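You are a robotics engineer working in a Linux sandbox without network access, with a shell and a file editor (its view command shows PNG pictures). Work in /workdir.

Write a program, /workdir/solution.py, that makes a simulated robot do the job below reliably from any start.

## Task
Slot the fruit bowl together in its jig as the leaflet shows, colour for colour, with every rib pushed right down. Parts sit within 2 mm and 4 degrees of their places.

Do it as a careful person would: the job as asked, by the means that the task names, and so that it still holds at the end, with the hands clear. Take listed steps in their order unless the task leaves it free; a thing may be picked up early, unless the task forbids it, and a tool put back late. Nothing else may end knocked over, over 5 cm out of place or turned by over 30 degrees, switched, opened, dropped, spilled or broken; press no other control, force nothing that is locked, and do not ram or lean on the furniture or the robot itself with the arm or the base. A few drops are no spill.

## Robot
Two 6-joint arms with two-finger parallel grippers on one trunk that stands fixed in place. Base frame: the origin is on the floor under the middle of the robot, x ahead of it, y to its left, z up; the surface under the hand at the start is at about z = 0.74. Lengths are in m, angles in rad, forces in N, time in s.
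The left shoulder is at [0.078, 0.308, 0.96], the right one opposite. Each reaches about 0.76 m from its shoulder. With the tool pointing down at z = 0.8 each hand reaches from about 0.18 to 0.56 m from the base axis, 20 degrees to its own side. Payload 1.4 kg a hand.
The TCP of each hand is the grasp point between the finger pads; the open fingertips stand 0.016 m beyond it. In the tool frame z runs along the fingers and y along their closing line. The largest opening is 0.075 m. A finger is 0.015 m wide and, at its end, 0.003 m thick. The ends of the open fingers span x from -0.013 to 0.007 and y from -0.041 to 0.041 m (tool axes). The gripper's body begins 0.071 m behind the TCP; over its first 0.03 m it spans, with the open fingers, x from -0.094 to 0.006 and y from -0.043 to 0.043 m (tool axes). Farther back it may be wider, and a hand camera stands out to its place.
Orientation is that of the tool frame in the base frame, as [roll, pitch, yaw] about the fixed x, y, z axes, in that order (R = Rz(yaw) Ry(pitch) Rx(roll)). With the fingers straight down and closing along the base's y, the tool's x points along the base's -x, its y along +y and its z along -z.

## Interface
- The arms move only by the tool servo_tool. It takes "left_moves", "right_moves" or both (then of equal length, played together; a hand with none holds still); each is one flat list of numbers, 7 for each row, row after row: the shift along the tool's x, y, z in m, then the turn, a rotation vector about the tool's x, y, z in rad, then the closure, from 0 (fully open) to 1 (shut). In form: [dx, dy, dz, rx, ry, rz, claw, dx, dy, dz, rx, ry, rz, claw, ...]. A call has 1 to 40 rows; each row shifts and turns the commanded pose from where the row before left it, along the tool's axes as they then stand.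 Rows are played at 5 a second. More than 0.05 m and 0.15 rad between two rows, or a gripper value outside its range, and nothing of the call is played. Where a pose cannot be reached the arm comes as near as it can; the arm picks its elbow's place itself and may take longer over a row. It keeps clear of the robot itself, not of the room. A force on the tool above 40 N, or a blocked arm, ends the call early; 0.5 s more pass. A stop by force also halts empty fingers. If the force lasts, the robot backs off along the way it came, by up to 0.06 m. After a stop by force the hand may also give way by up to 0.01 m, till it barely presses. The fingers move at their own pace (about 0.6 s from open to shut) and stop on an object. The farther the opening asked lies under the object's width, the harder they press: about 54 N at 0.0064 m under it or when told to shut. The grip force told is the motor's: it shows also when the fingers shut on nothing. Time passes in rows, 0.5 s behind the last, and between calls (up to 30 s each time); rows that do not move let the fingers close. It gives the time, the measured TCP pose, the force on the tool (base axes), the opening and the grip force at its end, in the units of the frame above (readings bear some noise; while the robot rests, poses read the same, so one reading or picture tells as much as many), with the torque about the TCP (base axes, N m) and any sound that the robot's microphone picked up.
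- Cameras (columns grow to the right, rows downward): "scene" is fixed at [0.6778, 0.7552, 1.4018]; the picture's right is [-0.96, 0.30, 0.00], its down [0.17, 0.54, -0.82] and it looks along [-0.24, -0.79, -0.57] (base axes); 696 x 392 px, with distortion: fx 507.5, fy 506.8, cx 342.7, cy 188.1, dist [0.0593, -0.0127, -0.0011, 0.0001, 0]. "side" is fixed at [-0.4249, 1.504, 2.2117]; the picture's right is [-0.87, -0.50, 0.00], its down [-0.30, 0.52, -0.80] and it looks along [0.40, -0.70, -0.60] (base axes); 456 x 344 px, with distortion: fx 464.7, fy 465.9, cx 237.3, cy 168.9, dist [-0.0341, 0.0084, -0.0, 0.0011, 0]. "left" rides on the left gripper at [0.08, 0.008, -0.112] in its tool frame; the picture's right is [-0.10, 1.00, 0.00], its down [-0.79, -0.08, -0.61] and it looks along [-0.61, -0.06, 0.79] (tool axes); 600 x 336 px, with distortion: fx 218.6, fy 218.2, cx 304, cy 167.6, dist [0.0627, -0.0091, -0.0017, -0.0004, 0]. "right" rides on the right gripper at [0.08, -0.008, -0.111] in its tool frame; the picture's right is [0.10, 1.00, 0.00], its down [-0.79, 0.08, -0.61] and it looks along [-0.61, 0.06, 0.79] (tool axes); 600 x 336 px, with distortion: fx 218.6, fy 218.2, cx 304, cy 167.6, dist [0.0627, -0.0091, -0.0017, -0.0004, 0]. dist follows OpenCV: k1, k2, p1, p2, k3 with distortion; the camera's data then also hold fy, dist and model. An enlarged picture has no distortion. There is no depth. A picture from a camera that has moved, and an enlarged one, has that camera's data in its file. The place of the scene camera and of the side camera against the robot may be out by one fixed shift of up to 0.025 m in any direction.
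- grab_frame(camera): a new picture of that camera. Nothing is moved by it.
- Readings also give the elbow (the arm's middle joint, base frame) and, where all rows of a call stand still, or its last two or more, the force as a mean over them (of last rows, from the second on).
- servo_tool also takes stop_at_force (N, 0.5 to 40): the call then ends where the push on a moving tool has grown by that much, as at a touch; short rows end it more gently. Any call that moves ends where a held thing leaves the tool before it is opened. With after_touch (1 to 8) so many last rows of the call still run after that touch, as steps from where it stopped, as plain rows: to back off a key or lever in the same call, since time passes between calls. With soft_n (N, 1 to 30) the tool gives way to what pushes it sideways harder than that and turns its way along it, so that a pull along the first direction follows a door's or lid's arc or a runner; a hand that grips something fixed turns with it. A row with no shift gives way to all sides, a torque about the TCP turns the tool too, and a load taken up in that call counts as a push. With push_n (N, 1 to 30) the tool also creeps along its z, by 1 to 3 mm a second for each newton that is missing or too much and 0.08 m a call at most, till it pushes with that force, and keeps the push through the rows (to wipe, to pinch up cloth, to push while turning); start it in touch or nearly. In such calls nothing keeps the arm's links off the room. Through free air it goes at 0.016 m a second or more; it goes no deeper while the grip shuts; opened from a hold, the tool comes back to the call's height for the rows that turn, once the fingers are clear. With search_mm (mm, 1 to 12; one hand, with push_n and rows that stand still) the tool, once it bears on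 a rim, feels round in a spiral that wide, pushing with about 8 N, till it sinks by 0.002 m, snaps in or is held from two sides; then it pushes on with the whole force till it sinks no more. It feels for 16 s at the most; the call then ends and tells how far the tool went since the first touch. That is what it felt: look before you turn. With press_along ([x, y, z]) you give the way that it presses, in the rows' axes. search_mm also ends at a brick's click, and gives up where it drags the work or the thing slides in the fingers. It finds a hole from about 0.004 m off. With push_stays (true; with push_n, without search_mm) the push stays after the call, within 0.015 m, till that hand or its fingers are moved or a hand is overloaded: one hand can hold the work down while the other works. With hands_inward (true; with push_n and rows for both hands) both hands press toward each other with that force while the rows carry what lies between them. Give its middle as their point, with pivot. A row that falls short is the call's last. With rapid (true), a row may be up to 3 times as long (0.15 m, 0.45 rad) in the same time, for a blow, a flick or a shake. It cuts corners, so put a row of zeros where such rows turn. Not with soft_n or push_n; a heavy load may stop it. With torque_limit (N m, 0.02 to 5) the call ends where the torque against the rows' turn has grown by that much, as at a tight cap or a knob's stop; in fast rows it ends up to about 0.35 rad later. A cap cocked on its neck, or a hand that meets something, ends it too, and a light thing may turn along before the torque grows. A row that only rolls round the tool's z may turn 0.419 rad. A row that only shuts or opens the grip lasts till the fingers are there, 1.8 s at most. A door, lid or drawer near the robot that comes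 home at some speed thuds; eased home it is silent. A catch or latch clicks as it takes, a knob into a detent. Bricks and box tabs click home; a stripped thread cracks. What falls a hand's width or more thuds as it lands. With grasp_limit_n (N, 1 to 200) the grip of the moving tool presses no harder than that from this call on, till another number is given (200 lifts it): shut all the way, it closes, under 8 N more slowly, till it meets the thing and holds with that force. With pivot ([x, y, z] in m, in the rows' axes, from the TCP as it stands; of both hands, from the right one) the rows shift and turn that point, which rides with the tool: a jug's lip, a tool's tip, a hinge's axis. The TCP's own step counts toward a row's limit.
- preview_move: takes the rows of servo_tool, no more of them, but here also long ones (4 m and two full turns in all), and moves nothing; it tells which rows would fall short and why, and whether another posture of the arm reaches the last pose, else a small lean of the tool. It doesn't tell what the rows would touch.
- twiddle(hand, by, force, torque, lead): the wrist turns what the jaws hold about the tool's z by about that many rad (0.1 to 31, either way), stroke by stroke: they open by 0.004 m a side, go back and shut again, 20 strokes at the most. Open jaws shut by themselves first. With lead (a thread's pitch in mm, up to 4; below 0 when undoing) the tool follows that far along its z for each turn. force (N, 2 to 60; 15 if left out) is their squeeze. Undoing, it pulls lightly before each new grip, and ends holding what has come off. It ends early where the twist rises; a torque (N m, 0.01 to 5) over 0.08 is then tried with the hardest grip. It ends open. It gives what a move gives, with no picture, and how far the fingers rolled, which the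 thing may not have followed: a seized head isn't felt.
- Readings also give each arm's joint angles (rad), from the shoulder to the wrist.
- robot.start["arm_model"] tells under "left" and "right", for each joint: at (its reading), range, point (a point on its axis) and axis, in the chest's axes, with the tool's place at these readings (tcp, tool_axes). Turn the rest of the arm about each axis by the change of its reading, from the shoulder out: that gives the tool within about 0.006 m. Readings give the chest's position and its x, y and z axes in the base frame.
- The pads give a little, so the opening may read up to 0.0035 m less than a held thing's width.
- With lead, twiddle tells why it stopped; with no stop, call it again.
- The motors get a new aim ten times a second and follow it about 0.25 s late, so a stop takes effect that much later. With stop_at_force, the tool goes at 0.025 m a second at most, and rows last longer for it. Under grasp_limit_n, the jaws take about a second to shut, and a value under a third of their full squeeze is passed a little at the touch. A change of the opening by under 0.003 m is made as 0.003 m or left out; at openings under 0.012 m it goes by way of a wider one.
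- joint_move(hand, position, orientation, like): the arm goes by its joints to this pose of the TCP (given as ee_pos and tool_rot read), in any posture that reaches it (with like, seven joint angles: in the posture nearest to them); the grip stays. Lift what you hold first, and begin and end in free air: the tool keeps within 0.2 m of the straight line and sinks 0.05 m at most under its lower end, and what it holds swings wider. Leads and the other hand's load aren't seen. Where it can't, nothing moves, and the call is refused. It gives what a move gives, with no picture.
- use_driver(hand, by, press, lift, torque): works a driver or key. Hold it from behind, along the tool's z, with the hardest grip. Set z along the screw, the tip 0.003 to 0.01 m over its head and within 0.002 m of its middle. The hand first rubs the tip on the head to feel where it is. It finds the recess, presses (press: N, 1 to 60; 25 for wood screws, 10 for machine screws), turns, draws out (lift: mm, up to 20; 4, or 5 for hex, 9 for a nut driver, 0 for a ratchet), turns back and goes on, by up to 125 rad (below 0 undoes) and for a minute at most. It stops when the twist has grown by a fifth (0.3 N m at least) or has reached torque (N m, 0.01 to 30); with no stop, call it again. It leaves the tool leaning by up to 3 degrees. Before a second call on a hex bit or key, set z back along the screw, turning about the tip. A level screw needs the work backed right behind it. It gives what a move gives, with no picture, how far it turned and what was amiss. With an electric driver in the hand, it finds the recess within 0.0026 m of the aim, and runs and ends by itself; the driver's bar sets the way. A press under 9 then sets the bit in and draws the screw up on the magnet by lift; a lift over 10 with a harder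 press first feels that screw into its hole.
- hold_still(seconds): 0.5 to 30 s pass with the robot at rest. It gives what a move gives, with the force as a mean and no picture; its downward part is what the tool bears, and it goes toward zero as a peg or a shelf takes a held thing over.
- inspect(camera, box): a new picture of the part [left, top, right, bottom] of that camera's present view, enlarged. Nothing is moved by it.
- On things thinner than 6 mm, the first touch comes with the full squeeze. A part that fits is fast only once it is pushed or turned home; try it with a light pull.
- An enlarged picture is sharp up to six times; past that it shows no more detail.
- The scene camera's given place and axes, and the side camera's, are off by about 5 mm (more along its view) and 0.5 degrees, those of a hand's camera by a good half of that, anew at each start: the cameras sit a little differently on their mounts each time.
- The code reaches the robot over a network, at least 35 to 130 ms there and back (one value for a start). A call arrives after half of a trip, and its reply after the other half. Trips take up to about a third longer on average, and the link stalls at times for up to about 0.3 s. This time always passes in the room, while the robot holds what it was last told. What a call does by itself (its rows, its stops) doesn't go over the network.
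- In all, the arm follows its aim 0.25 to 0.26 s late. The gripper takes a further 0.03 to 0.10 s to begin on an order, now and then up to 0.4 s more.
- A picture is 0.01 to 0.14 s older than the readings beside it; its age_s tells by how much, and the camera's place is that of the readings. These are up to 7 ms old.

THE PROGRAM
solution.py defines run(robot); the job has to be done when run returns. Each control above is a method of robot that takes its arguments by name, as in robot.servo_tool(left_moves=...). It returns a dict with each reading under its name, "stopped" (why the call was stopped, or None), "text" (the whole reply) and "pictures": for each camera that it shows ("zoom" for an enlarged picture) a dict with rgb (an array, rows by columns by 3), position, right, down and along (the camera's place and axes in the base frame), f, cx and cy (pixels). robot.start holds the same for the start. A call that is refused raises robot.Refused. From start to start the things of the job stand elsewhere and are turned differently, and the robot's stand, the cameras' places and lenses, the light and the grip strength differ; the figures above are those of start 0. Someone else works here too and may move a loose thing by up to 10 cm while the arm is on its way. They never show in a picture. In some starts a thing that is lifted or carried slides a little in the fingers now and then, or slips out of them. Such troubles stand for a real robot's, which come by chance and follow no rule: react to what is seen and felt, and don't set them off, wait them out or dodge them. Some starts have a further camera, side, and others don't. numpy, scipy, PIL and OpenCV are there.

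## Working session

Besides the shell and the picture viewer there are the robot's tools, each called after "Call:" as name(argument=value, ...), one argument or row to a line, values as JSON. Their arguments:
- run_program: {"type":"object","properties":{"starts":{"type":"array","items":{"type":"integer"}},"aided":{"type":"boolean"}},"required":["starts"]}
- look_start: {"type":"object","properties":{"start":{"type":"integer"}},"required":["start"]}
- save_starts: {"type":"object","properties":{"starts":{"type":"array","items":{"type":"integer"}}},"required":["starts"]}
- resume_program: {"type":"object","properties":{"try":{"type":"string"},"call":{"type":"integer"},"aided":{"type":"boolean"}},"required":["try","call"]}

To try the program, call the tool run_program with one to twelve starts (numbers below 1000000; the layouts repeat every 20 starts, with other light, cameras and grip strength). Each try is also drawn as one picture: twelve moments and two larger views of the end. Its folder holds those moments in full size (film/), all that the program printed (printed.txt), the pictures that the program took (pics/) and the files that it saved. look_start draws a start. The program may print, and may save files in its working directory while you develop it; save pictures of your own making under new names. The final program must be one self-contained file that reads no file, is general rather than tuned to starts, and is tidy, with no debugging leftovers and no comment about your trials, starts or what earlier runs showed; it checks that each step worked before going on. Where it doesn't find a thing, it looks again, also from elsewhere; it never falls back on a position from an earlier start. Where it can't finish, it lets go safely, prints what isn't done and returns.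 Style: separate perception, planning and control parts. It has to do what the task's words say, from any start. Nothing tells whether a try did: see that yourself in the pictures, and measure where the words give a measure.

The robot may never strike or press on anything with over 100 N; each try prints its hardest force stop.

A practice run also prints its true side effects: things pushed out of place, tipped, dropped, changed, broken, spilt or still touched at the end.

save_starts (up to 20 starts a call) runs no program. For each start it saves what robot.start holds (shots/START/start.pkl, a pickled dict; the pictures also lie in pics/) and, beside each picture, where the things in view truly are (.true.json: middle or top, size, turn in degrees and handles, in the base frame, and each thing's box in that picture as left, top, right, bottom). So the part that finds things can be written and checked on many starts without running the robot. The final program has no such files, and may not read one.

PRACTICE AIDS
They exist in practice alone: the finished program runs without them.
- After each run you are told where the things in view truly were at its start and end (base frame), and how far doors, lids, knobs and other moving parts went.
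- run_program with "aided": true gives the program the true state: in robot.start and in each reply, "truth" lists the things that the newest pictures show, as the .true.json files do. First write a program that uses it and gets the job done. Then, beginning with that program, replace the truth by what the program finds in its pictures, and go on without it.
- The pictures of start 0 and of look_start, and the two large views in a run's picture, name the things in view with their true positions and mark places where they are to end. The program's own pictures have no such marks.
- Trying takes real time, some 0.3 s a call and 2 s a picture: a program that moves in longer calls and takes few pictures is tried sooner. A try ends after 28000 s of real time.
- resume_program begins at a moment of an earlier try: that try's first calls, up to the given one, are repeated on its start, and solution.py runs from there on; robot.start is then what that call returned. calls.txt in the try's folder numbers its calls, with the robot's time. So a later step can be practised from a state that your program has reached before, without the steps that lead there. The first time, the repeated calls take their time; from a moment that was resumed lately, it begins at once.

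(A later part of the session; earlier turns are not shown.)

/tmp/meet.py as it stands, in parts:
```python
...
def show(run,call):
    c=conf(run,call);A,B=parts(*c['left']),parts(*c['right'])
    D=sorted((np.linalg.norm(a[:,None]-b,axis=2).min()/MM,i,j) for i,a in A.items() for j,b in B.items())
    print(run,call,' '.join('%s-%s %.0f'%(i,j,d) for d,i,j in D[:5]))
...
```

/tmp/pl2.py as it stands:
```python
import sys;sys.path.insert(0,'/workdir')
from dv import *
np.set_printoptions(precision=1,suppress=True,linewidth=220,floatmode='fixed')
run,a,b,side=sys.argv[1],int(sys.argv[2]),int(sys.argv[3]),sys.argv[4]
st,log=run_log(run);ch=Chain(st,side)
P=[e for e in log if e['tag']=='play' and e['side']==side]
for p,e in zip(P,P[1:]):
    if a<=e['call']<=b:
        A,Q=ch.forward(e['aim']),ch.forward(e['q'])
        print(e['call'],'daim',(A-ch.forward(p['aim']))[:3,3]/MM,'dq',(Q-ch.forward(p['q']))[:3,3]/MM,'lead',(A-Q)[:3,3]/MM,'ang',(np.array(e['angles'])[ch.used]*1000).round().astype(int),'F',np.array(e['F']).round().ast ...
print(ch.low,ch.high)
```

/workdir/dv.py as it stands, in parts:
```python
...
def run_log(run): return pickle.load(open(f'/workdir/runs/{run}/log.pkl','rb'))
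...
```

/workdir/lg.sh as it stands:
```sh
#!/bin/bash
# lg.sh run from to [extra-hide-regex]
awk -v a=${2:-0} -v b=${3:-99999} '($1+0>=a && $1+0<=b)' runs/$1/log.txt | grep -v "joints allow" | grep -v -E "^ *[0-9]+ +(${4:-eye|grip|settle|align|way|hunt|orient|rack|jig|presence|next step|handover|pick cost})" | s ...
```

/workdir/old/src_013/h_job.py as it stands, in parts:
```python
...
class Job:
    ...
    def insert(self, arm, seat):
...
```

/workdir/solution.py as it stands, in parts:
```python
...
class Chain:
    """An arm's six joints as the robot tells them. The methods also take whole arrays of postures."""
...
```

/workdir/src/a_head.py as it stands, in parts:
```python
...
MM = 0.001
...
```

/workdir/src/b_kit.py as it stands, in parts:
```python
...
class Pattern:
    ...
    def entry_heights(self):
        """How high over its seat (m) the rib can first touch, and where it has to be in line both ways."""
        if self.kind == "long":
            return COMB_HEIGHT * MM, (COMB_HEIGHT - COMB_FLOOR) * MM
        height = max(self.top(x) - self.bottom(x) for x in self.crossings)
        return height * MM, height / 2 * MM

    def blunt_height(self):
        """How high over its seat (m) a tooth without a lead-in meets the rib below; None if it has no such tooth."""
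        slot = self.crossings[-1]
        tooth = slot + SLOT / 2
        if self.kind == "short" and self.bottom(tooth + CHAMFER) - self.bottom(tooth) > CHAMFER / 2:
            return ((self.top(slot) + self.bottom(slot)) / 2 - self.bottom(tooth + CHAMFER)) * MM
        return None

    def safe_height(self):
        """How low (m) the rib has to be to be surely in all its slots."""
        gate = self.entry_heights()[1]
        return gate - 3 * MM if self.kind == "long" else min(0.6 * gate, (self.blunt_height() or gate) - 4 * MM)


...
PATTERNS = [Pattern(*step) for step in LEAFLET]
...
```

Call:
run_program(
  starts=[121,124,126,133],
)

```text
start 121: the program ran to its end; ended at 463 s after 314 calls; force stops 0; side effects: none; picture: runs/022_start121/film.png
truly, at the start (base frame, m): long maple rib middle [0.558, 0.153, 0.785], turned -6.0 degrees; long padauk rib middle [0.568, 0.248, 0.785], turned -6.0 degrees; long walnut rib middle [0.551, 0.089, 0.785], turned -6.0 degrees; long walnut rib middle [0.561, 0.185, 0.785], turned -6.0 degrees; long padauk rib middle [0.555, 0.121, 0.785], turned -6.0 degrees; long maple rib middle [0.565, 0.217, 0.785], turned -6.0 degrees; short maple rib middle [0.499, -0.406, 0.785], turned -6.0 degrees; short oak rib middle [0.509, -0.31, 0.784], turned -6.0 degrees; short padauk rib middle [0.493, -0.47, 0.784], turned -6.0 degrees; short walnut rib middle [0.506, -0.342, 0.784], turned -6.0 degrees; short padauk rib middle [0.513, -0.279, 0.784], turned -6.0 degrees; short oak rib middle [0.496, -0.438, 0.784], turned -6.0 degrees; short maple rib middle [0.503, -0.374, 0.785], turned -6.0 degrees
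truly, at the end (base frame, m): long maple rib middle [0.558, 0.153, 0.785], turned -6.0 degrees; long padauk rib middle [0.568, 0.248, 0.785], turned -6.0 degrees; long walnut rib middle [0.551, 0.089, 0.785], turned -6.0 degrees; long walnut rib middle [0.561, 0.185, 0.785], turned -6.0 degrees; long padauk rib middle [0.555, 0.121, 0.785], turned -6.0 degrees; long maple rib middle [0.565, 0.217, 0.785], turned -6.0 degrees; short maple rib middle [0.499, -0.406, 0.785], turned -6.0 degrees; short oak rib middle [0.509, -0.31, 0.784], turned -6.0 degrees; short padauk rib middle [0.493, -0.47, 0.784], turned -6.0 degrees; short walnut rib middle [0.506, -0.342, 0.784], turned -6.0 degrees; short padauk rib middle [0.513, -0.279, 0.784], turned -6.0 degrees; short oak rib middle [0.496, -0.438, 0.784], turned -6.0 degrees; short maple rib middle [0.503, -0.374, 0.785], turned -6.0 degrees; bowl leaflet middle [0.783, -0.152, 0.873], turned -95.0 degrees
('far', (2, 0, 2.5)) [2, 10, 1, 1, 0, 1, 0, 1] 2.0
('far', (5, 0, 2.5)) [1, 5, 0, 0, 0, 0, 0, 5] 1.4
('far', (2, 0, 5)) [7, 4, 0, 0, 0, 8, 2, 1] 2.8
('far', (5, 0, 5)) [6, 1, 0, 0, 0, 0, 5, 7] 2.4
('far', (3, 2, 5)) [7, 1, 2, 4, 0, 2, 3, 1] 2.5
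('mid', (2, 0, 2.5)) [1, 0, 1, 2, 3, 2, 0, 0] 1.1
('mid', (5, 0, 2.5)) [1, 0, 2, 2, 1, 1, 1, 1] 1.1
('mid', (2, 0, 5)) [4, 1, 2, 3, 1, 1, 0, 0] 1.5
('mid', (5, 0, 5)) [1, 2, 2, 4, 2, 2, 1, 0] 1.8
('mid', (3, 2, 5)) [4, 1, 4, 4, 3, 0, 1, 0] 2.1
[[-5.0, -16.0, -18.0, -4.0, -5.0, -4.0], [5.0, 18.0, 3.0, 13.0, 8.0, 10.0]]

start 124: the program ran to its end; ended at 727 s after 482 calls; force stops 0; side effects: none; picture: runs/022_start124/film.png
truly, at the start (base frame, m): long maple rib middle [0.558, 0.203, 0.785], turned -6.0 degrees; long padauk rib middle [0.568, 0.298, 0.785], turned -6.0 degrees; long walnut rib middle [0.551, 0.139, 0.785], turned -6.0 degrees; long walnut rib middle [0.561, 0.235, 0.785], turned -6.0 degrees; long padauk rib middle [0.555, 0.171, 0.785], turned -6.0 degrees; long maple rib middle [0.565, 0.267, 0.785], turned -6.0 degrees; short maple rib middle [0.499, -0.356, 0.785], turned -6.0 degrees; short oak rib middle [0.509, -0.26, 0.784], turned -6.0 degrees; short padauk rib middle [0.493, -0.42, 0.784], turned -6.0 degrees; short walnut rib middle [0.506, -0.292, 0.784], turned -6.0 degrees; short padauk rib middle [0.513, -0.229, 0.784], turned -6.0 degrees; short oak rib middle [0.496, -0.388, 0.784], turned -6.0 degrees; short maple rib middle [0.503, -0.324, 0.785], turned -6.0 degrees
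truly, at the end (base frame, m): long maple rib middle [0.558, 0.203, 0.785], turned -6.0 degrees; long padauk rib middle [0.568, 0.298, 0.785], turned -6.0 degrees; long walnut rib middle [0.551, 0.139, 0.785], turned -6.0 degrees; long walnut rib middle [0.561, 0.235, 0.785], turned -6.0 degrees; long padauk rib middle [0.555, 0.171, 0.785], turned -6.0 degrees; long maple rib middle [0.565, 0.267, 0.785], turned -6.0 degrees; short maple rib middle [0.499, -0.356, 0.785], turned -6.0 degrees; short oak rib middle [0.509, -0.26, 0.784], turned -6.0 degrees; short padauk rib middle [0.493, -0.42, 0.784], turned -6.0 degrees; short walnut rib middle [0.506, -0.292, 0.784], turned -6.0 degrees; short padauk rib middle [0.513, -0.229, 0.784], turned -6.0 degrees; short oak rib middle [0.496, -0.388, 0.784], turned -6.0 degrees; short maple rib middle [0.503, -0.324, 0.785], turned -6.0 degrees; bowl leaflet middle [0.77, -0.126, 0.873], turned -94.0 degrees
('far', (2, 0, 2.5)) [0, 2, 10, 3, 10, 8, 4, 6] 5.4
('far', (5, 0, 2.5)) [1, 10, 9, 10, 10, 10, 4, 4] 7.2
('far', (2, 0, 5)) [3, 10, 2, 3, 6, 6, 1, 8] 4.9
('far', (5, 0, 5)) [7, 9, 0, 10, 4, 9, 2, 2] 5.4
('far', (3, 2, 5)) [10, 4, 2, 0, 10, 8, 0, 4] 4.8
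('mid', (2, 0, 2.5)) [2, 1, 1, 5, 2, 2, 3, 0] 2.0
('mid', (5, 0, 2.5)) [2, 1, 2, 6, 3, 5, 0, 0] 2.4
('mid', (2, 0, 5)) [3, 0, 10, 2, 2, 0, 5, 0] 2.8
('mid', (5, 0, 5)) [4, 0, 1, 3, 1, 3, 2, 5] 2.4
('mid', (3, 2, 5)) [2, 0, 2, 1, 10, 1, 2, 2] 2.5
[[-5.0, -25.0, -3.0, -11.0, -15.0, -2.0], [5.0, 6.0, 15.0, 3.0, 6.0, 11.0]]

start 126: the program ran to its end; ended at 509 s after 347 calls; force stops 0; side effects: none; picture: runs/022_start126/film.png
truly, at the start (base frame, m): long maple rib middle [0.558, 0.103, 0.785], turned -6.0 degrees; long padauk rib middle [0.568, 0.198, 0.785], turned -6.0 degrees; long walnut rib middle [0.551, 0.039, 0.785], turned -6.0 degrees; long walnut rib middle [0.561, 0.135, 0.785], turned -6.0 degrees; long padauk rib middle [0.555, 0.071, 0.785], turned -6.0 degrees; long maple rib middle [0.565, 0.167, 0.785], turned -6.0 degrees; short maple rib middle [0.499, -0.456, 0.785], turned -6.0 degrees; short oak rib middle [0.509, -0.36, 0.784], turned -6.0 degrees; short padauk rib middle [0.493, -0.52, 0.784], turned -6.0 degrees; short walnut rib middle [0.506, -0.392, 0.784], turned -6.0 degrees; short padauk rib middle [0.513, -0.329, 0.784], turned -6.0 degrees; short oak rib middle [0.496, -0.488, 0.784], turned -6.0 degrees; short maple rib middle [0.503, -0.424, 0.785], turned -6.0 degrees; bow tie middle [0.384, 0.761, 0.748], turned -84.0 degrees
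truly, at the end (base frame, m): long maple rib middle [0.558, 0.103, 0.785], turned -6.0 degrees; long padauk rib middle [0.568, 0.198, 0.785], turned -6.0 degrees; long walnut rib middle [0.551, 0.039, 0.785], turned -6.0 degrees; long walnut rib middle [0.561, 0.135, 0.785], turned -6.0 degrees; long padauk rib middle [0.555, 0.071, 0.785], turned -6.0 degrees; long maple rib middle [0.565, 0.167, 0.785], turned -6.0 degrees; short maple rib middle [0.499, -0.456, 0.785], turned -6.0 degrees; short oak rib middle [0.509, -0.36, 0.784], turned -6.0 degrees; short padauk rib middle [0.493, -0.52, 0.784], turned -6.0 degrees; short walnut rib middle [0.506, -0.392, 0.784], turned -6.0 degrees; short padauk rib middle [0.513, -0.329, 0.784], turned -6.0 degrees; short oak rib middle [0.496, -0.488, 0.784], turned -6.0 degrees; short maple rib middle [0.503, -0.424, 0.785], turned -6.0 degrees; bowl leaflet middle [0.792, -0.188, 0.873], turned -96.0 degrees; bow tie middle [0.384, 0.761, 0.748], turned -84.0 degrees
('far', (2, 0, 2.5)) [3, 4, 4, 0, 0, 3, 6, 3] 2.9
('far', (5, 0, 2.5)) [1, 3, 2, 0, 0, 8, 1, 2] 2.1
('far', (2, 0, 5)) [2, 1, 2, 10, 1, 2, 0, 1] 2.4
('far', (5, 0, 5)) [4, 10, 1, 1, 3, 0, 10, 4] 4.1
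('far', (3, 2, 5)) [1, 0, 1, 0, 1, 0, 3, 1] 0.9
('mid', (2, 0, 2.5)) [1, 1, 2, 5, 3, 3, 2, 0] 2.1
('mid', (5, 0, 2.5)) [4, 3, 1, 1, 3, 2, 2, 6] 2.8
('mid', (2, 0, 5)) [1, 3, 1, 4, 2, 3, 1, 2] 2.1
('mid', (5, 0, 5)) [4, 0, 2, 1, 3, 1, 2, 0] 1.6
('mid', (3, 2, 5)) [3, 2, 1, 1, 3, 3, 1, 0] 1.8
[[-5.0, -26.0, -1.0, -14.0, -6.0, -6.0], [5.0, 6.0, 18.0, 4.0, 10.0, 5.0]]

start 133: the program ran to its end; ended at 657 s after 458 calls; force stops 0; side effects: none; picture: runs/022_start133/film.png
truly, at the start (base frame, m): long maple rib middle [0.558, 0.153, 0.785], turned -6.0 degrees; long padauk rib middle [0.568, 0.248, 0.785], turned -6.0 degrees; long walnut rib middle [0.551, 0.089, 0.785], turned -6.0 degrees; long walnut rib middle [0.561, 0.185, 0.785], turned -6.0 degrees; long padauk rib middle [0.555, 0.121, 0.785], turned -6.0 degrees; long maple rib middle [0.565, 0.217, 0.785], turned -6.0 degrees; short maple rib middle [0.499, -0.406, 0.785], turned -6.0 degrees; short oak rib middle [0.509, -0.31, 0.784], turned -6.0 degrees; short padauk rib middle [0.493, -0.47, 0.784], turned -6.0 degrees; short walnut rib middle [0.506, -0.342, 0.784], turned -6.0 degrees; short padauk rib middle [0.513, -0.279, 0.784], turned -6.0 degrees; short oak rib middle [0.496, -0.438, 0.784], turned -6.0 degrees; short maple rib middle [0.503, -0.374, 0.785], turned -6.0 degrees
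truly, at the end (base frame, m): long maple rib middle [0.558, 0.153, 0.785], turned -6.0 degrees; long padauk rib middle [0.568, 0.248, 0.785], turned -6.0 degrees; long walnut rib middle [0.551, 0.089, 0.785], turned -6.0 degrees; long walnut rib middle [0.561, 0.185, 0.785], turned -6.0 degrees; long padauk rib middle [0.555, 0.121, 0.785], turned -6.0 degrees; long maple rib middle [0.565, 0.217, 0.785], turned -6.0 degrees; short maple rib middle [0.499, -0.406, 0.785], turned -6.0 degrees; short oak rib middle [0.509, -0.31, 0.784], turned -6.0 degrees; short padauk rib middle [0.493, -0.47, 0.784], turned -6.0 degrees; short walnut rib middle [0.506, -0.342, 0.784], turned -6.0 degrees; short padauk rib middle [0.513, -0.279, 0.784], turned -6.0 degrees; short oak rib middle [0.496, -0.438, 0.784], turned -6.0 degrees; short maple rib middle [0.503, -0.374, 0.785], turned -6.0 degrees; bowl leaflet middle [0.783, -0.194, 0.873], turned -94.0 degrees
('far', (2, 0, 2.5)) [4, 3, 10, 10, 3, 3, 6, 9] 6.0
('far', (5, 0, 2.5)) [8, 4, 6, 5, 0, 10, 4, 10] 5.9
('far', (2, 0, 5)) [10, 6, 2, 7, 0, 10, 0, 1] 4.5
('far', (5, 0, 5)) [10, 10, 5, 5, 0, 1, 8, 1] 5.0
('far', (3, 2, 5)) [1, 10, 8, 1, 3, 10, 10, 1] 5.5
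('mid', (2, 0, 2.5)) [4, 0, 1, 2, 2, 1, 1, 2] 1.6
('mid', (5, 0, 2.5)) [5, 1, 2, 1, 10, 1, 1, 0] 2.6
('mid', (2, 0, 5)) [3, 0, 1, 1, 3, 2, 4, 0] 1.8
('mid', (5, 0, 5)) [2, 1, 1, 1, 1, 2, 2, 3] 1.6
('mid', (3, 2, 5)) [1, 0, 1, 1, 3, 2, 4, 5] 2.1
[[-5.0, -27.0, -1.0, -15.0, -5.0, -10.0], [4.0, 8.0, 19.0, 0.0, 6.0, 3.0]]
```

```bash
cd /workdir && cat > /tmp/pl3.py <<'E'
import sys;sys.path.insert(0,'/workdir')
from dv import *
run,a,b,side=sys.argv[1],int(sys.argv[2]),int(sys.argv[3]),'right'
st,log=run_log(run);ch=Chain(st,side)
P=[e for e in log if e['tag']=='play' and e['side']==side]
f=lambda v:' '.join('%4d'%x for x in np.round(v*1e3))
for p,e in zip(P,P[1:]):
    if a<=e['call']<=b:
        A=np.array(e['angles'])[ch.used];B=np.array(p['angles'])[ch.used]
        print(e['call'],'| daim',f((e['aim']-p['aim'])[1:5]),'| dq',f((e['q']-p['q'])[1:5]),'| dang',f((A-B)[1:5]),'| lead',f((e['aim']-e['q'])[1:5]),'| F',np.round(e['F']).astype(int))
E
python3 /tmp/pl3.py 022_start124 25 75
```

```text
25 | daim  -10  139 -121   -6 | dq   27   56  -62   -1 | dang   24   65  -68    0 | lead   18    3   -5    3 | F [-4 -1  2]
26 | daim  -11   -1  -11  -19 | dq    2   -6   -6   -4 | dang    0   -6   -5   -5 | lead    5    7  -10  -11 | F [-5 -1 -1]
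27 | daim   -4   -3    5    5 | dq    2   12   -8    1 | dang    4   11   -7    0 | lead   -1   -9    3   -7 | F [0 0 0]
28 | daim  -32    4   -1    3 | dq   -5  -16    9    0 | dang   -7  -11    5    0 | lead  -28   12   -7   -4 | F [ 5 -1  0]
29 | daim   12   -6   24    2 | dq   -2   14    6    0 | dang   -2   13    9    0 | lead  -14   -9   10   -2 | F [4 0 0]
30 | daim    5    4  -31    1 | dq   -6   -5   -9   -1 | dang   -4   -9   -7    0 | lead   -2    1  -12   -1 | F [-2  0  0]
31 | daim   -1    0   27    0 | dq    7  -36   38    0 | dang    0  -23   28    0 | lead  -10   36  -22   -1 | F [-2  0  1]
32 | daim   42  -18   -7    0 | dq   21   17  -21   -1 | dang   28    4  -11    0 | lead   11    1   -9   -1 | F [-5  0  0]
33 | daim  -52    0    5    0 | dq  -24    7   -9    2 | dang  -24    7   -8    0 | lead  -17   -7    5   -2 | F [6 1 0]
34 | daim    7    3   11    1 | dq    2  -17   21    0 | dang    2  -18   21    0 | lead  -13   14   -5   -2 | F [4 1 1]
35 | daim    5   -7    3    0 | dq   -2   -2    6   -1 | dang   -2   -1    3    0 | lead   -6    9   -9   -1 | F [ 0  0 -1]
36 | daim   45 -118   99   13 | dq   27  -97   82    4 | dang   24  -89   79    5 | lead   12  -12    8    8 | F [-7  0 -1]
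37 | daim  -60  139 -121    1 | dq  -18  106  -95    6 | dang  -15  101  -91    6 | lead  -30   21  -18    3 | F [6 1 0]
38 | daim   12  -10   32  -27 | dq   -4    4   16  -14 | dang   -6    5   16  -13 | lead  -14    7   -3  -10 | F [-1  1 -2]
39 | daim    4   -3  -23    4 | dq   -2    4  -17    0 | dang   -1    3  -18   -1 | lead   -7    0   -8   -5 | F [-1 -1  0]
40 | daim   41 -127  112   21 | dq   18 -111   97    9 | dang   17 -109   96    8 | lead   15  -16    7    7 | F [-9 -1  0]
41 | daim  -59  143 -123    1 | dq  -14  104  -94    1 | dang  -10   97  -89    0 | lead  -30   23  -23    7 | F [5 1 1]
42 | daim   12  -11   10  -26 | dq   -6   -6    5   -5 | dang  -13    5   -3   -3 | lead  -11   18  -17  -14 | F [-5  0  0]
43 | daim   37   -8    8   -3 | dq   11   13   -8   -9 | dang   14    7   -4  -11 | lead   15   -3   -1   -9 | F [-2  0  0]
44 | daim  -50    2    0   23 | dq  -11  -26   17    5 | dang   -8  -29   19    6 | lead  -25   25  -18    9 | F [-2  0  0]
45 | daim   58  -12    8   -5 | dq   22   15   -9    2 | dang   22   14   -8    1 | lead   11   -1   -2    2 | F [-8  0 -2]
46 | daim  -52    1    0   -2 | dq   -2  -29   14    2 | dang   -7  -21    8    4 | lead  -39   29  -16   -1 | F [-3 -1 -1]
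47 | daim   16  -14   31  -13 | dq  -12   19   12   -4 | dang  -12   22    9   -4 | lead  -10   -4    4  -10 | F [-2  0  0]
48 | daim    2    3  -33    5 | dq   -5    5  -36   -1 | dang   -2   -5  -28   -1 | lead   -2   -7    7   -5 | F [-5  0 -1]
49 | daim   -2   40   -4    2 | dq    6   38   -2    0 | dang    7   37    0    0 | lead  -10   -6    4   -3 | F [10  0  0]
50 | daim  -34    4  -30    1 | dq  -25   -8  -12    0 | dang  -31    5  -21    0 | lead  -19    5  -14   -2 | F [-2  1 -1]
51 | daim   50   -2    6    0 | dq   28  -25    8    0 | dang   30  -28   11   -2 | lead    3   29  -16   -1 | F [-5  0  1]
52 | daim   21 -147  127   17 | dq   39 -176  127   10 | dang   41 -181  129   10 | lead  -15   58  -16    7 | F [-7  0  0]
53 | daim  -60  146 -123   -2 | dq  -35  166 -122    1 | dang  -33  164 -121    0 | lead  -40   37  -17    4 | F [10  1  0]
54 | daim   16  -17   37  -24 | dq   -7   18    9  -12 | dang   -7   17    9  -10 | lead  -17    2   11   -8 | F [ 4  1 -1]
55 | daim    4    1  -32   19 | dq    2  -27   -2    6 | dang   -1  -19   -7    7 | lead  -15   30  -19    5 | F [-4  0  0]
56 | daim    3  -13   45  -19 | dq   -5   32   21   -7 | dang   -6   30   23   -7 | lead   -7  -15    5   -7 | F [-6  0 -1]
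57 | daim   -1    9  -48   19 | dq   -4  -20  -35    1 | dang    0  -26  -30    2 | lead   -4   14   -8   11 | F [-2  0 -1]
58 | daim   -2   -5   41    4 | dq   -2    6   31   10 | dang    0    3   32    7 | lead   -4    3    2    5 | F [6 0 1]
59 | daim   -2    1  -25  -23 | dq    7  -15   -4   -8 | dang   -1    0  -14   -6 | lead  -13   19  -18   -9 | F [-2  0  0]
60 | daim   37   -7    7    4 | dq    9   13  -15    1 | dang   13    3   -7    0 | lead   14   -2    4   -7 | F [5 0 1]
61 | daim  -12    3    6    3 | dq   -3    4    7   -1 | dang   -3    2    7   -1 | lead    6   -2    3   -3 | F [-5  0  0]
62 | daim   -7    3  -21    1 | dq    8  -40    7    0 | dang    7  -35    3    1 | lead  -10   40  -24   -3 | F [-6 -1  0]
63 | daim    0  -18   52    1 | dq    9   24   19   -1 | dang    7   28   16   -1 | lead  -19   -1    9   -1 | F [-1  0 -2]
64 | daim  -15  -98   58   16 | dq  -34 -113   68    8 | dang  -30 -120   73    7 | lead    0   14   -1    8 | F [-5  0  0]
65 | daim   19  144 -122    1 | dq   36  137 -109    6 | dang   32  145 -115    7 | lead  -17   21  -14    3 | F [4 1 0]
66 | daim  -40   -8   27  -26 | dq  -28   -5   23  -12 | dang  -25  -13   28  -14 | lead  -29   18   -9  -10 | F [ 9  0 -1]
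67 | daim    9   -6  -14    5 | dq   -4  -11   -4    0 | dang   -3  -12   -5    1 | lead  -16   23  -19   -6 | F [1 0 0]
68 | daim   37   -9    7    2 | dq   15    4   -1   -1 | dang   14    5   -2   -1 | lead    6   11  -11   -2 | F [-4  0  0]
69 | daim   -8   -2   -6    0 | dq   11   -5   -6    0 | dang   12   -5   -5    1 | lead  -14   14  -10   -2 | F [2 0 1]
70 | daim  -29   -4   24    0 | dq  -12   -7   22    1 | dang  -11  -10   24    0 | lead  -31   17   -9   -2 | F [-1  0 -2]
71 | daim   10   -6  -12    0 | dq   -4    2  -20    0 | dang   -5    5  -23    0 | lead  -17   10   -1   -2 | F [3 0 0]
72 | daim    3   -2   18    0 | dq   -5   10   17   -1 | dang   -3    5   21    0 | lead   -9   -2    1    0 | F [2 1 0]
73 | daim   -1    4  -25   -1 | dq   -3   -9  -16    2 | dang   -2  -10  -15    0 | lead   -7   11   -9   -3 | F [4 0 0]
74 | daim   -2   23    2    1 | dq    4   19   -4    0 | dang    4   19   -4    0 | lead  -13   15   -3   -2 | F [3 0 1]
75 | daim   33 -132   99   16 | dq    8 -101   84    6 | dang    3  -91   75    6 | lead   12  -16   12    8 | F [-7  1 -1]
```

```bash
cd /workdir && ./lg.sh 021_start122 300 400 'way|settle|eye|grip|align' 190 | head -60
```

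```text
 303 presence 0.72 [ 93.5 119.5] [ 0.4 0.1 0.1 -0.3 0.0 -0.1]
 308 grasp left [ 0.6 0.9 -1.4 0.1 0.0 -0.0] width 6 6
 309 next step 0.0 left [-1.1 -0.0 29.3]
 309 SET IN lean 0.0 [ 65.1 90.0 123.1 73.6 117.1 -95.3]
 311 INJECT DROP long maple rib [521.3 75.3 848.2]
 315 TROUBLE the long maple rib slipped out of the left hand
 340 find rib [73.0 77.1 87.4 87.4 87.4 87.4 87.4 87.4] [90.9 90.9 90.9 90.9 90.9 90.9 90.9 90.9]
 347 FOUND long maple rib 0.88 [-45.7 102.1 64.6] [-82.9 14.5 -65.4]
 347 pick cost 15.0
 347 PICK long maple rib left [-25.5 0.0 34.6] [0.82, 0.0, -0.57] 36 45 tool [-0.04, -0.76, -0.64]
 351 presence 0.85 [181.8 205.0] [ 0.1 -0.3 0.0 -0.5 0.1 0.0]
 360 grasp left [ 2.0 1.4 1.3 0.1 -0.1 -0.2] width 6 6
 361 next step 0.8 left [-25.6 -0.0 32.2]
 361 SET IN lean 0.0 [ 43.1 76.3 168.7 22.2 64.8 -101.1]
 388 orient left [0.31, 0.3, 0.3, 0.17] [-0.2 -0.2 0.1 -0.0 0.0 0.1]
 388 TROUBLE the pictures don't show what was expected
 390 next step 2.1 left [-24.5 0.1 30.1]
 390 SET IN lean 0.0 [ 40.6 78.6 171.4 14.3 57.4 -100.3]
 399 orient left [0.35, 0.34, 0.32, 0.16] [ 0.3 -0.1 0.2 -0.0 -0.1 -0.0]
 399 TROUBLE the pictures don't show what was expected
```

View /workdir/runs/021_start122/film.png

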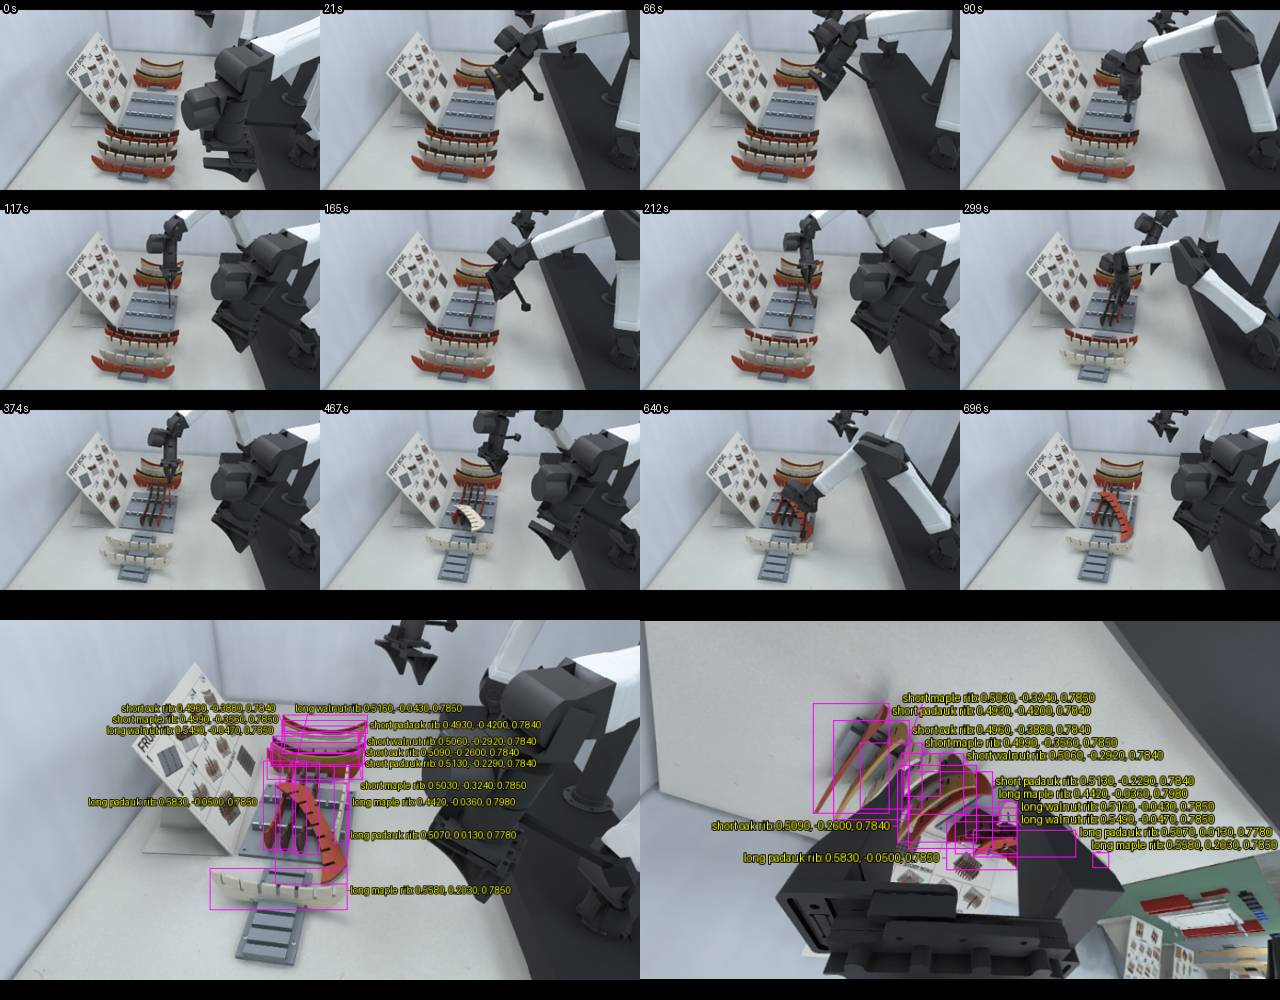

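```bash
cd /workdir && for d in runs/01[0-9]_* runs/02[01]_*; do [ -f $d/log.txt ] && awk -v d=$d '/INJECT/{inj=$1} /PICK/{n++} /slipped out|slid in|left the tool|leaves the tool|STOPPED/{ if ($1-inj>8 || inj=="") if ($0 ~ /TROUBLE/) printf "%s call %s pick#%d %s %s %s %s| ", substr(d,6), $1, n, $4,$5,$7,$11; k=1} END{if(k) print ""}' $d/log.txt; done | grep . | cut -c1-330; for d in runs/021_*; do echo $d $(grep -h "Trying" $d/printed.txt | wc -l) $(grep -c INJECT $d/log.txt) $(grep " slid " $d/log.txt | grep -v TROUBLE| sed 's/  */ /g' | tr '\n' ';' | cut -c1-260); done
```

```text
015_start102 call 36 pick#1 long walnut slipped left| 
015_start113 call 1400 pick#13 left arm stopped (right| 
015_start114 call 482 pick#11 short oak slipped right| 
015_start115 call 81 pick#2 long walnut slipped left| 
020_start127 call 109 pick#2 long walnut slid hand| 
021_start121 call 688 pick#11 short oak slid hand| 021_start121 call 694 pick#11 short oak slid hand| 021_start121 call 982 pick#15 short maple slipped right| 
021_start123 call 238 pick#5 long padauk slid hand| 021_start123 call 362 pick#7 long maple slid hand| 
021_start131 call 421 pick#8 short walnut slid hand| 
021_start133 call 381 pick#6 long padauk slid hand| 021_start133 call 443 pick#7 long maple slid hand| 
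runs/021_start120 3 2 609 slid [ 0.1 0.2 0.5 -0.1 -0.2 0.2]; 670 slid [ 0.1 0.1 0.0 0.4 0.0 -0.0];
runs/021_start121 9 2 564 slid [ 0.1 0.0 0.0 -0.1 -0.1 0.1]; 568 slid [-0.0 -0.1 0.0 -0.3 0.0 0.1]; 654 slid [-0.7 2.0 1.3 3.0 -0.6 -0.3]; 672 slid [-0.4 0.4 0.3 0.6 0.5 -0.2]; 677 slid [-0.2 0.0 -0.1 0.5 0.1 -0.4]; 688 slid [15.8 0.3 0.1 0.9 2.4 -1.0]; 694 slid [-16.9 -0.2 -0.9 -
runs/021_start122 12 1
runs/021_start123 5 2 238 slid [ 6.1 -2.3 11.5 -0.8 -8.5 -0.5]; 495 slid [ -5.2 0.2 -16.6 -0.3 5.6 -0.0]; 735 slid [-0.0 0.3 -0.1 0.4 -0.3 0.0];
runs/021_start124 5 1 580 slid [ 0.2 -0.1 0.0 -0.3 -0.1 0.1]; 702 slid [ 0.0 -0.0 -0.1 -0.0 0.0 -0.0]; 817 slid [-0.6 0.2 -1.6 0.1 0.9 0.1];
runs/021_start125 14 3
runs/021_start126 11 2
runs/021_start127 5 3 556 slid [ 0.4 -0.2 0.1 -0.5 -0.2 0.2];
runs/021_start128 8 5 874 slid [ 1.5 0.1 1.3 0.1 -0.1 -0.2]; 883 slid [ 0.3 0.0 0.1 -0.1 -0.1 0.1];1002 slid [-0.9 0.1 -0.4 -0.1 1.1 0.2];1005 slid [ 0.2 -0.0 0.5 0.1 0.3 -0.0];1008 slid [-0.2 0.2 -0.7 0.1 -0.2 -0.1];
runs/021_start129 3 3 592 slid [ 0.2 0.0 0.2 -0.1 -0.1 0.1];
runs/021_start131 2 1 421 slid [-6.7 0.8 18.2 0.1 9.2 -0.4]; 508 slid [ 0.1 0.2 0.1 0.2 -0.1 0.0]; 729 slid [-0.3 0.4 -0.1 1.3 0.2 0.2];
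runs/021_start133 20 4 443 slid [ -6.9 -0.5 -13.7 -0.6 4.7 0.1]; 684 slid [ 0.1 0.0 0.1 -0.1 -0.1 0.1]; 689 slid [-0.0 -0.2 0.0 -0.3 0.0 0.1]; 769 slid [-0.2 -0.0 -0.1 0.0 0.1 -0.0]; 891 slid [ 0.4 -0.0 -0.5 -0.2 -0.2 -0.3]; 894 slid [ 0.1 0.0 0.0 -0.1 0.0 0.1]; 898 slid [ 0.4 -0.3
```

```bash
cd /workdir && ./lg.sh 021_start125 585 660 'way|settle|eye|grip|align' 190 | head -30; ./lg.sh 021_start133 1040 1275 'way|settle|eye|grip' 170 | head -70
```

```text
 594 find rib [56.8 56.3 56.2 55.2 56.1 56.6 56.0 55.7] [61.3 60.1 61.3 61.3 61.3 58.3 61.3 61.3]
 599 FOUND short padauk rib 0.59 [ 45.1 -233.2 14.1] [ 88.5 9.7 -15.1]
 599 pick cost inf
 599 TROUBLE the short padauk rib can't be taken hold of
 615 find rib [57.1 57.3 57.6 56.4 57.1 57.2 57.9 57.0] [57.1 56.0 57.1 60.1 58.3 56.0 57.1 57.1]
 620 FOUND short padauk rib 0.61 [ 45.2 -233.2 13.9] [-88.5 -9.7 164.9]
 620 pick cost inf
 620 TROUBLE the short padauk rib can't be taken hold of
 636 find rib [57.2 56.7 57.0 56.9 22.5 16.3 55.8 14.0] [55.4 56.0 56.0 55.4 48.8 44.6 56.0 47.0]
 641 FOUND short padauk rib 0.61 [ 45.1 -233.2 14.1] [ 88.6 9.7 -15.1]
 641 pick cost inf
 641 TROUBLE the short padauk rib can't be taken hold of
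 657 find rib [57.4 57.8 56.8 56.3 57.1 57.3 32.8 56.1] [56.0 55.4 54.8 54.8 54.8 56.0 54.2 55.4]
1044 grasp right [0.7 0.4 1.3 0.4 0.4 0.1] width 6 6
1045 next step 9.9 right [-34.2 0.0 36.2]
1045 SET IN lean 0.0 [ 66.3 98.7 95.9 82.6 184.4 64.0]
1054 align [-1.2 0.6 1.2 -0.1 0.1 0.2]
1059 align [-1.1 -1.2 2.5 -0.4 0.1 -0.0]
1064 align [ 0.3 0.8 0.6 -0.1 -0.3 0.1]
1069 align [ 0.6 -1.0 4.3 -0.4 -0.3 -0.1]
1072 align [ 1.3 4.1 13.5 0.7 -0.3 0.1]
1077 align [ 0.1 -0.4 -5.7 -0.9 0.7 0.2]
1081 align [ 0.2 -0.4 -3.7 -0.8 0.8 -0.3]
1085 align [ 0.4 -0.1 1.3 -0.9 0.9 -0.0]
1088 down 0 low 11 [ 0.5 -0.4 14.6 -1.2 0.1 0.1]
1091 align [ 0.0 -0.5 -8.8 -0.3 0.4 -0.0]
1094 align [-0.7 -0.1 0.9 -0.0 0.3 -0.1]
1097 down 1 low 11 [ 0.5 0.7 16.3 0.2 -0.1 0.0]
1100 align [-0.1 -0.8 -5.2 -0.7 0.3 -0.2]
1105 align [ 2.3 0.9 4.7 -0.0 -0.3 -0.2]
1110 align [ 0.6 0.1 -2.9 -0.6 0.3 -0.0]
1113 align [ 0.4 2.9 -1.3 0.4 0.1 0.2]
1118 align [-0.7 0.4 0.6 -0.1 0.2 0.1]
1121 down 2 low 11 [ 0.3 0.7 14.9 0.3 -0.3 -0.1]
1124 align [-0.6 0.2 -3.7 -0.1 0.4 -0.1]
1127 align [-0.0 0.1 -1.0 -0.2 0.3 -0.1]
1130 down 3 low 11 [ 0.6 0.3 18.6 -0.1 -0.0 -0.1]
1130 TROUBLE the short maple rib does not go into its slots
1132 next step 10.7 right [-33.2 -0.1 35.5]
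1132 SET IN lean 0.0 [ 66.2 98.6 96.3 81.9 185.3 63.9]
1139 align [ 0.6 -0.0 -2.1 -0.4 0.4 -0.2]
1142 down 1 low 11 [ 0.7 -0.0 18.6 -0.4 -0.1 -0.2]
1145 align [ 0.8 -0.1 -4.2 -0.4 0.4 -0.1]
1150 align [ 1.0 0.8 0.8 -0.5 0.8 -0.1]
1155 align [ -0.2 -0.9 -10.3 -0.6 0.7 -0.1]
1160 align [ 0.3 -0.2 0.8 -0.0 0.2 -0.1]
1163 align [ 2.9 0.2 6.4 -0.2 -0.2 -0.2]
1167 align [-0.3 0.2 -0.8 -0.4 0.7 0.0]
1170 down 2 low 11 [ 0.4 0.1 18.0 -0.5 0.3 -0.0]
1173 align [-0.7 -0.3 -9.5 -0.3 1.0 -0.1]
1178 align [ 1.4 0.1 2.0 -0.0 0.9 -0.3]
1183 align [-1.2 -0.1 -0.2 0.8 0.8 0.1]
1188 align [0.5 0.8 1.5 0.4 1.1 0.0]
1191 down 3 low 11 [ 0.9 4.2 29.4 0.7 -0.3 0.2]
1191 TROUBLE the short maple rib does not go into its slots
1193 next step 9.9 right [-33.5 -0.0 35.8]
1193 SET IN lean 0.0 [ 66.4 97.8 97.9 80.7 184.9 63.7]
1200 align [-0.3 2.1 5.2 0.1 0.2 0.3]
1205 align [ 0.2 1.6 3.8 -0.5 0.7 -0.1]
1210 align [-0.3 -0.2 -8.1 -0.7 0.7 0.2]
1215 align [ 1.0 2.2 8.0 -0.2 0.5 -0.1]
1220 align [-1.0 -0.4 3.4 -0.7 0.8 0.0]
1223 down 1 low 11 [ 0.7 2.6 29.0 -0.3 -0.0 0.1]
1226 align [ 0.2 3.6 -1.7 0.2 0.9 0.3]
1231 align [-1.2 -2.3 3.0 -0.9 1.2 -0.0]
1236 align [2.1 2.5 3.7 0.1 0.7 0.1]
1241 align [ 3.1 2.7 3.9 -0.0 0.7 -0.0]
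1246 align [0.6 2.9 4.0 1.1 0.5 0.1]
1246 TROUBLE the short maple rib does not come into line with its slots
1248 next step 9.8 right [-33.6 0.0 35.9]
1248 SET IN lean 0.0 [ 66.1 98.0 97.2 81.2 184.9 63.4]
1257 align [-0.1 2.6 -1.3 0.6 0.2 -0.1]
1262 align [2.1 2.1 3.8 0.2 0.0 0.0]
1265 align [-0.2 -0.2 1.9 -0.2 0.5 0.0]
1268 align [-0.3 0.3 -2.3 0.2 0.2 -0.0]
1271 down 0 low 11 [ 0.5 0.6 18.3 0.1 0.2 -0.0]
1274 align [ 2.3 0.3 1.2 -0.1 0.3 -0.1]
```

```bash
cd /workdir && python3 -c "
from dv import *
for p in PATTERNS: print(p.name,np.array(p.entry_heights())/MM,p.blunt_height() and p.blunt_height()/MM,p.safe_height()/MM)
"; for d in runs/021_*; do echo ${d: -3} $(awk '/PICK/{n=$3$4} / down /{printf "%s:%s/%s/", substr(n,1,1) substr(n,length(n)-1), $3,$5; sub(/.*\[ */,""); printf "%s ", $3}' $d/log.txt); done; python3 /tmp/pl2.py 021_start133 1082 1131 right | sed 's/  */ /g' | cut -c1-130; python3 -c "
import sys;sys.path.insert(0,'/tmp')
from meet import *
for c in (1086,1095,1119,1140): show('021_start133',c)"
```

```text
long walnut rib [20.  11.8] None 8.800000000000002
long padauk rib [20.  11.8] None 8.800000000000002
long maple rib [20.  11.8] None 8.800000000000002
short walnut rib [48.3  24.15] None 14.48990051322744
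short padauk rib [48.893 24.446] None 14.667888857103138
short oak rib [52.838 26.419] None 15.85135517755263
short maple rib [53.402 26.701] 17.985667411973637 13.985667411973635
120 lut:0/0/0.6 lut:0/0/0.3 luk:0/0/2.1 luk:0/0/0.5 lle:0/0/0.3 lle:0/5/2.2 sut:1/0/0.5 suk:0/1/1.0 suk:0/5/5.1 sak:0/6/6.8 sak:0/8/6.7 sle:0/7/16.8 sle:1/6/6.6 sle:0/3/24.7 sle:1/4/6.3
121 lut:0/0/0.6 lut:0/0/0.3 luk:0/0/0.7 luk:0/0/1.0 lle:0/0/2.0 lle:0/3/3.7 sut:0/0/-0.0 suk:0/1/0.4 suk:0/1/1.4 sak:1/5/25.3 sak:0/5/3.2 sak:0/6/3.8 sle:0/6/16.7 sle:1/8/29.5 sle:2/6/3.6 sle:0/4/5.1
122 lut:0/0/0.1 lut:0/0/11.5 lut:1/0/7.0 luk:0/0/0.4 luk:0/0/1.2
123 lut:0/0/0.0 lut:0/0/0.1 luk:0/0/0.4 luk:0/0/2.0 lle:0/0/0.2 lle:0/5/5.2 sut:1/0/2.7 suk:0/0/0.1 suk:0/3/4.1 sak:0/3/7.8 sak:0/10/10.4 sle:0/6/5.8 sle:0/0/0.9
124 lut:0/0/6.9 lut:0/0/0.9 luk:0/0/0.3 luk:0/0/0.2 lle:0/0/1.0 lle:1/5/1.8 sut:0/0/2.7 suk:0/0/1.1 suk:1/0/1.9 sak:0/5/5.6 sak:0/9/8.2 sle:0/5/3.1 sle:0/3/3.0
125 lut:0/0/0.0 lut:0/0/4.2 luk:0/0/0.5 luk:0/0/0.9 lle:0/0/12.0 lle:1/0/0.4 lle:0/5/8.1 sut:0/0/0.1
126 lut:0/0/0.1 lut:0/0/0.4 luk:0/0/0.2 luk:0/0/0.3 lle:0/0/0.4 lle:0/3/2.3 sut:0/0/0.1 suk:0/0/1.1 suk:1/1/0.8 sak:1/6/3.3 sak:1/3/0.8 sle:0/10/4.5 sle:1/10/15.7 sle:1/10/4.2
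127 lut:0/0/1.4 lut:0/0/1.4 luk:0/0/6.9 luk:0/0/1.4 lle:0/5/2.5 sut:0/0/0.4 suk:0/0/0.3 suk:0/1/0.8 sak:0/4/21.2 sak:1/5/5.4 sak:0/0/1.2 sle:0/4/2.7 sle:0/3/1.9
128 lut:0/3/3.5 lut:0/0/0.7 luk:0/0/0.4 luk:0/0/0.2 lle:0/0/0.1 lle:0/5/0.3 sut:0/0/0.8 suk:0/0/1.1 suk:0/0/0.4 sak:0/2/3.4 sak:0/0/2.5 sle:0/6/16.4 sle:1/9/9.4 sle:0/4/2.5
129 lut:0/0/1.0 lut:0/0/2.7 luk:0/0/0.4 luk:0/0/12.0 luk:1/0/2.7 lle:0/0/2.2 lle:0/5/6.8 sut:0/0/1.8 suk:0/0/1.6 suk:0/0/0.4 sak:0/5/5.6 sak:0/8/9.7 sle:0/5/23.6 sle:1/5/20.6 sle:2/6/6.2 sle:0/5/8.5
131 lut:0/0/-0.0 lut:0/0/3.8 luk:0/0/0.4 luk:0/0/1.4 lle:0/0/3.6 lle:0/5/5.9 sut:0/0/1.9 suk:0/3/4.1 suk:0/1/1.5 sak:0/6/6.9 sak:0/5/25.7 sak:1/6/6.8 sle:0/0/0.1 sle:0/8/8.1
133 lut:0/0/0.3 luk:0/0/0.6 luk:0/3/6.9 lle:0/0/0.5 lle:0/3/8.3 sut:0/0/1.1 suk:0/2/3.8 suk:0/2/3.3 sak:0/4/5.7 sak:0/6/8.9 sle:0/2/24.6 sle:1/2/3.5 sle:0/11/14.6 sle:1/11/16.3 sle:2/11/14.9 sle:3/11/18.6 sle:1/11/18.6 sle:2/11/18.0 sle:3/11/29.4 sle:1/11/29.0 sle:0/11/18.3 sle:1/11/14.0
1082 daim [-1.1 -0.3 -1.4] dq [ 0.7 -1.0 0.2] lead [ 1.3 -0.2 2.2] ang [ 663 1016 899 876 1850 637] F [-7 -4 -1]
1083 daim [0.7 0.5 5.6] dq [-0.1 1.7 5.4] lead [ 2.1 -1.4 2.3] ang [ 665 1014 881 892 1852 639] F [-3 -2 -2]
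1086 daim [ 3.3 -0.4 -23.0] dq [ 0.7 -1.8 -18.3] lead [ 4.7 -0.0 -2.4] ang [ 667 1023 939 824 1868 639] F [ 0 0 -1]
1089 daim [-8.6 -6.4 17.7] dq [-0.6 -0.5 8.4] lead [-3.3 -5.9 6.9] ang [ 661 998 949 829 1850 639] F [5 5 0]
1092 daim [ 1.1 2.1 11.4] dq [-1.2 -0.3 9.8] lead [-1.0 -3.5 8.5] ang [ 660 979 949 843 1845 639] F [7 4 1]
1095 daim [ 7.5 3.1 -27.8] dq [ 1.7 0.6 -17.1] lead [ 4.8 -1.0 -2.2] ang [ 661 997 986 785 1852 641] F [-5 -4 -1]
1098 daim [-3.1 -0.9 53.4] dq [-0.5 -0.7 37.4] lead [ 2.2 -1.2 13.8] ang [ 661 981 864 932 1854 639] F [ 0 0 -2]
1101 daim [-3.6 1.5 4.0] dq [-2.7 0.1 5.6] lead [ 1.3 0.3 12.2] ang [ 663 969 862 946 1845 637] F [-1 0 -2]
1102 daim [ 5.3 0.0 -4.0] dq [4.8 1.8 3.6] lead [ 1.8 -1.5 4.7] ang [ 661 969 853 934 1850 637] F [-2 -3 -2]
1103 daim [-4.0 -4.4 -8.6] dq [-0.4 -1.3 -0.0] lead [-1.8 -4.7 -3.9] ang [ 661 969 853 939 1854 637] F [3 3 0]
1106 daim [-5.3 1.1 -4.9] dq [-3.2 0.4 -1.3] lead [-3.9 -3.9 -7.6] ang [ 661 969 855 948 1843 635] F [3 3 1]
1107 daim [ 5.1 -0.1 -3.2] dq [ 0.2 -0.5 -6.7] lead [ 1.1 -3.5 -4.1] ang [ 663 984 850 946 1850 635] F [-6 -5 -2]
1108 daim [ 1.0 2.3 11.2] dq [0.7 1.6 1.4] lead [ 1.3 -2.9 5.7] ang [ 665 983 850 941 1852 637] F [7 5 0]
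1111 daim [ -1.0 1.1 -28.8] dq [ 1.2 0.8 -25.4] lead [-0.8 -2.6 2.2] ang [ 661 983 953 824 1840 637] F [7 4 1]
1114 daim [-2.1 -5.1 -1.7] dq [-1.5 -3.0 -1.0] lead [-1.4 -4.7 1.6] ang [ 661 981 960 831 1848 639] F [ 2 3 -1]
1115 daim [5.6 5.5 1.1] dq [1.3 1.3 1.8] lead [ 2.9 -0.5 0.9] ang [ 663 983 951 833 1850 639] F [-3 -3 -1]
1116 daim [-7.2 -1.9 -1.5] dq [-2.5 1.3 0.5] lead [-1.8 -3.7 -1.2] ang [ 665 981 951 840 1843 641] F [-2 -2 -2]
1119 daim [ 8.0 2.5 -17.9] dq [ 1.7 -1.6 -17.4] lead [ 4.5 0.4 -1.6] ang [ 663 993 1000 773 1855 644] F [-3 -2 -1]
1122 daim [-1.5 -1.8 26.9] dq [ 0.2 -0.6 13.6] lead [ 2.8 -0.8 11.6] ang [ 661 990 949 834 1847 641] F [-1 -1 -1]
1125 daim [ 0.2 -1.8 -5.0] dq [-0.0 0.8 2.4] lead [ 3.0 -3.4 4.3] ang [ 663 990 941 845 1850 642] F [ 3 1 -1]
1128 daim [ 3.3 2.4 -21.5] dq [ 0.9 -0.5 -12.0] lead [ 5.4 -0.5 -5.2] ang [ 663 998 974 798 1855 642] F [-3 -3 1]
[-2.6 -1.5 0.5 -1.5 0.1 -2.0] [3.0 2.0 3.0 1.5 3.1 2.0]
021_start133 1086 hand-L3 127 hand-L4 127 tip-tip 134 tip-hand 139 hand-hand 139
021_start133 1095 hand-L3 131 hand-L4 131 tip-tip 135 tip-hand 141 hand-hand 142
021_start133 1119 hand-L3 130 hand-L4 130 tip-tip 134 tip-hand 140 hand-hand 142
021_start133 1140 hand-hand 112 hand-L3 113 hand-L4 115 tip-hand 123 tip-L3 123
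```

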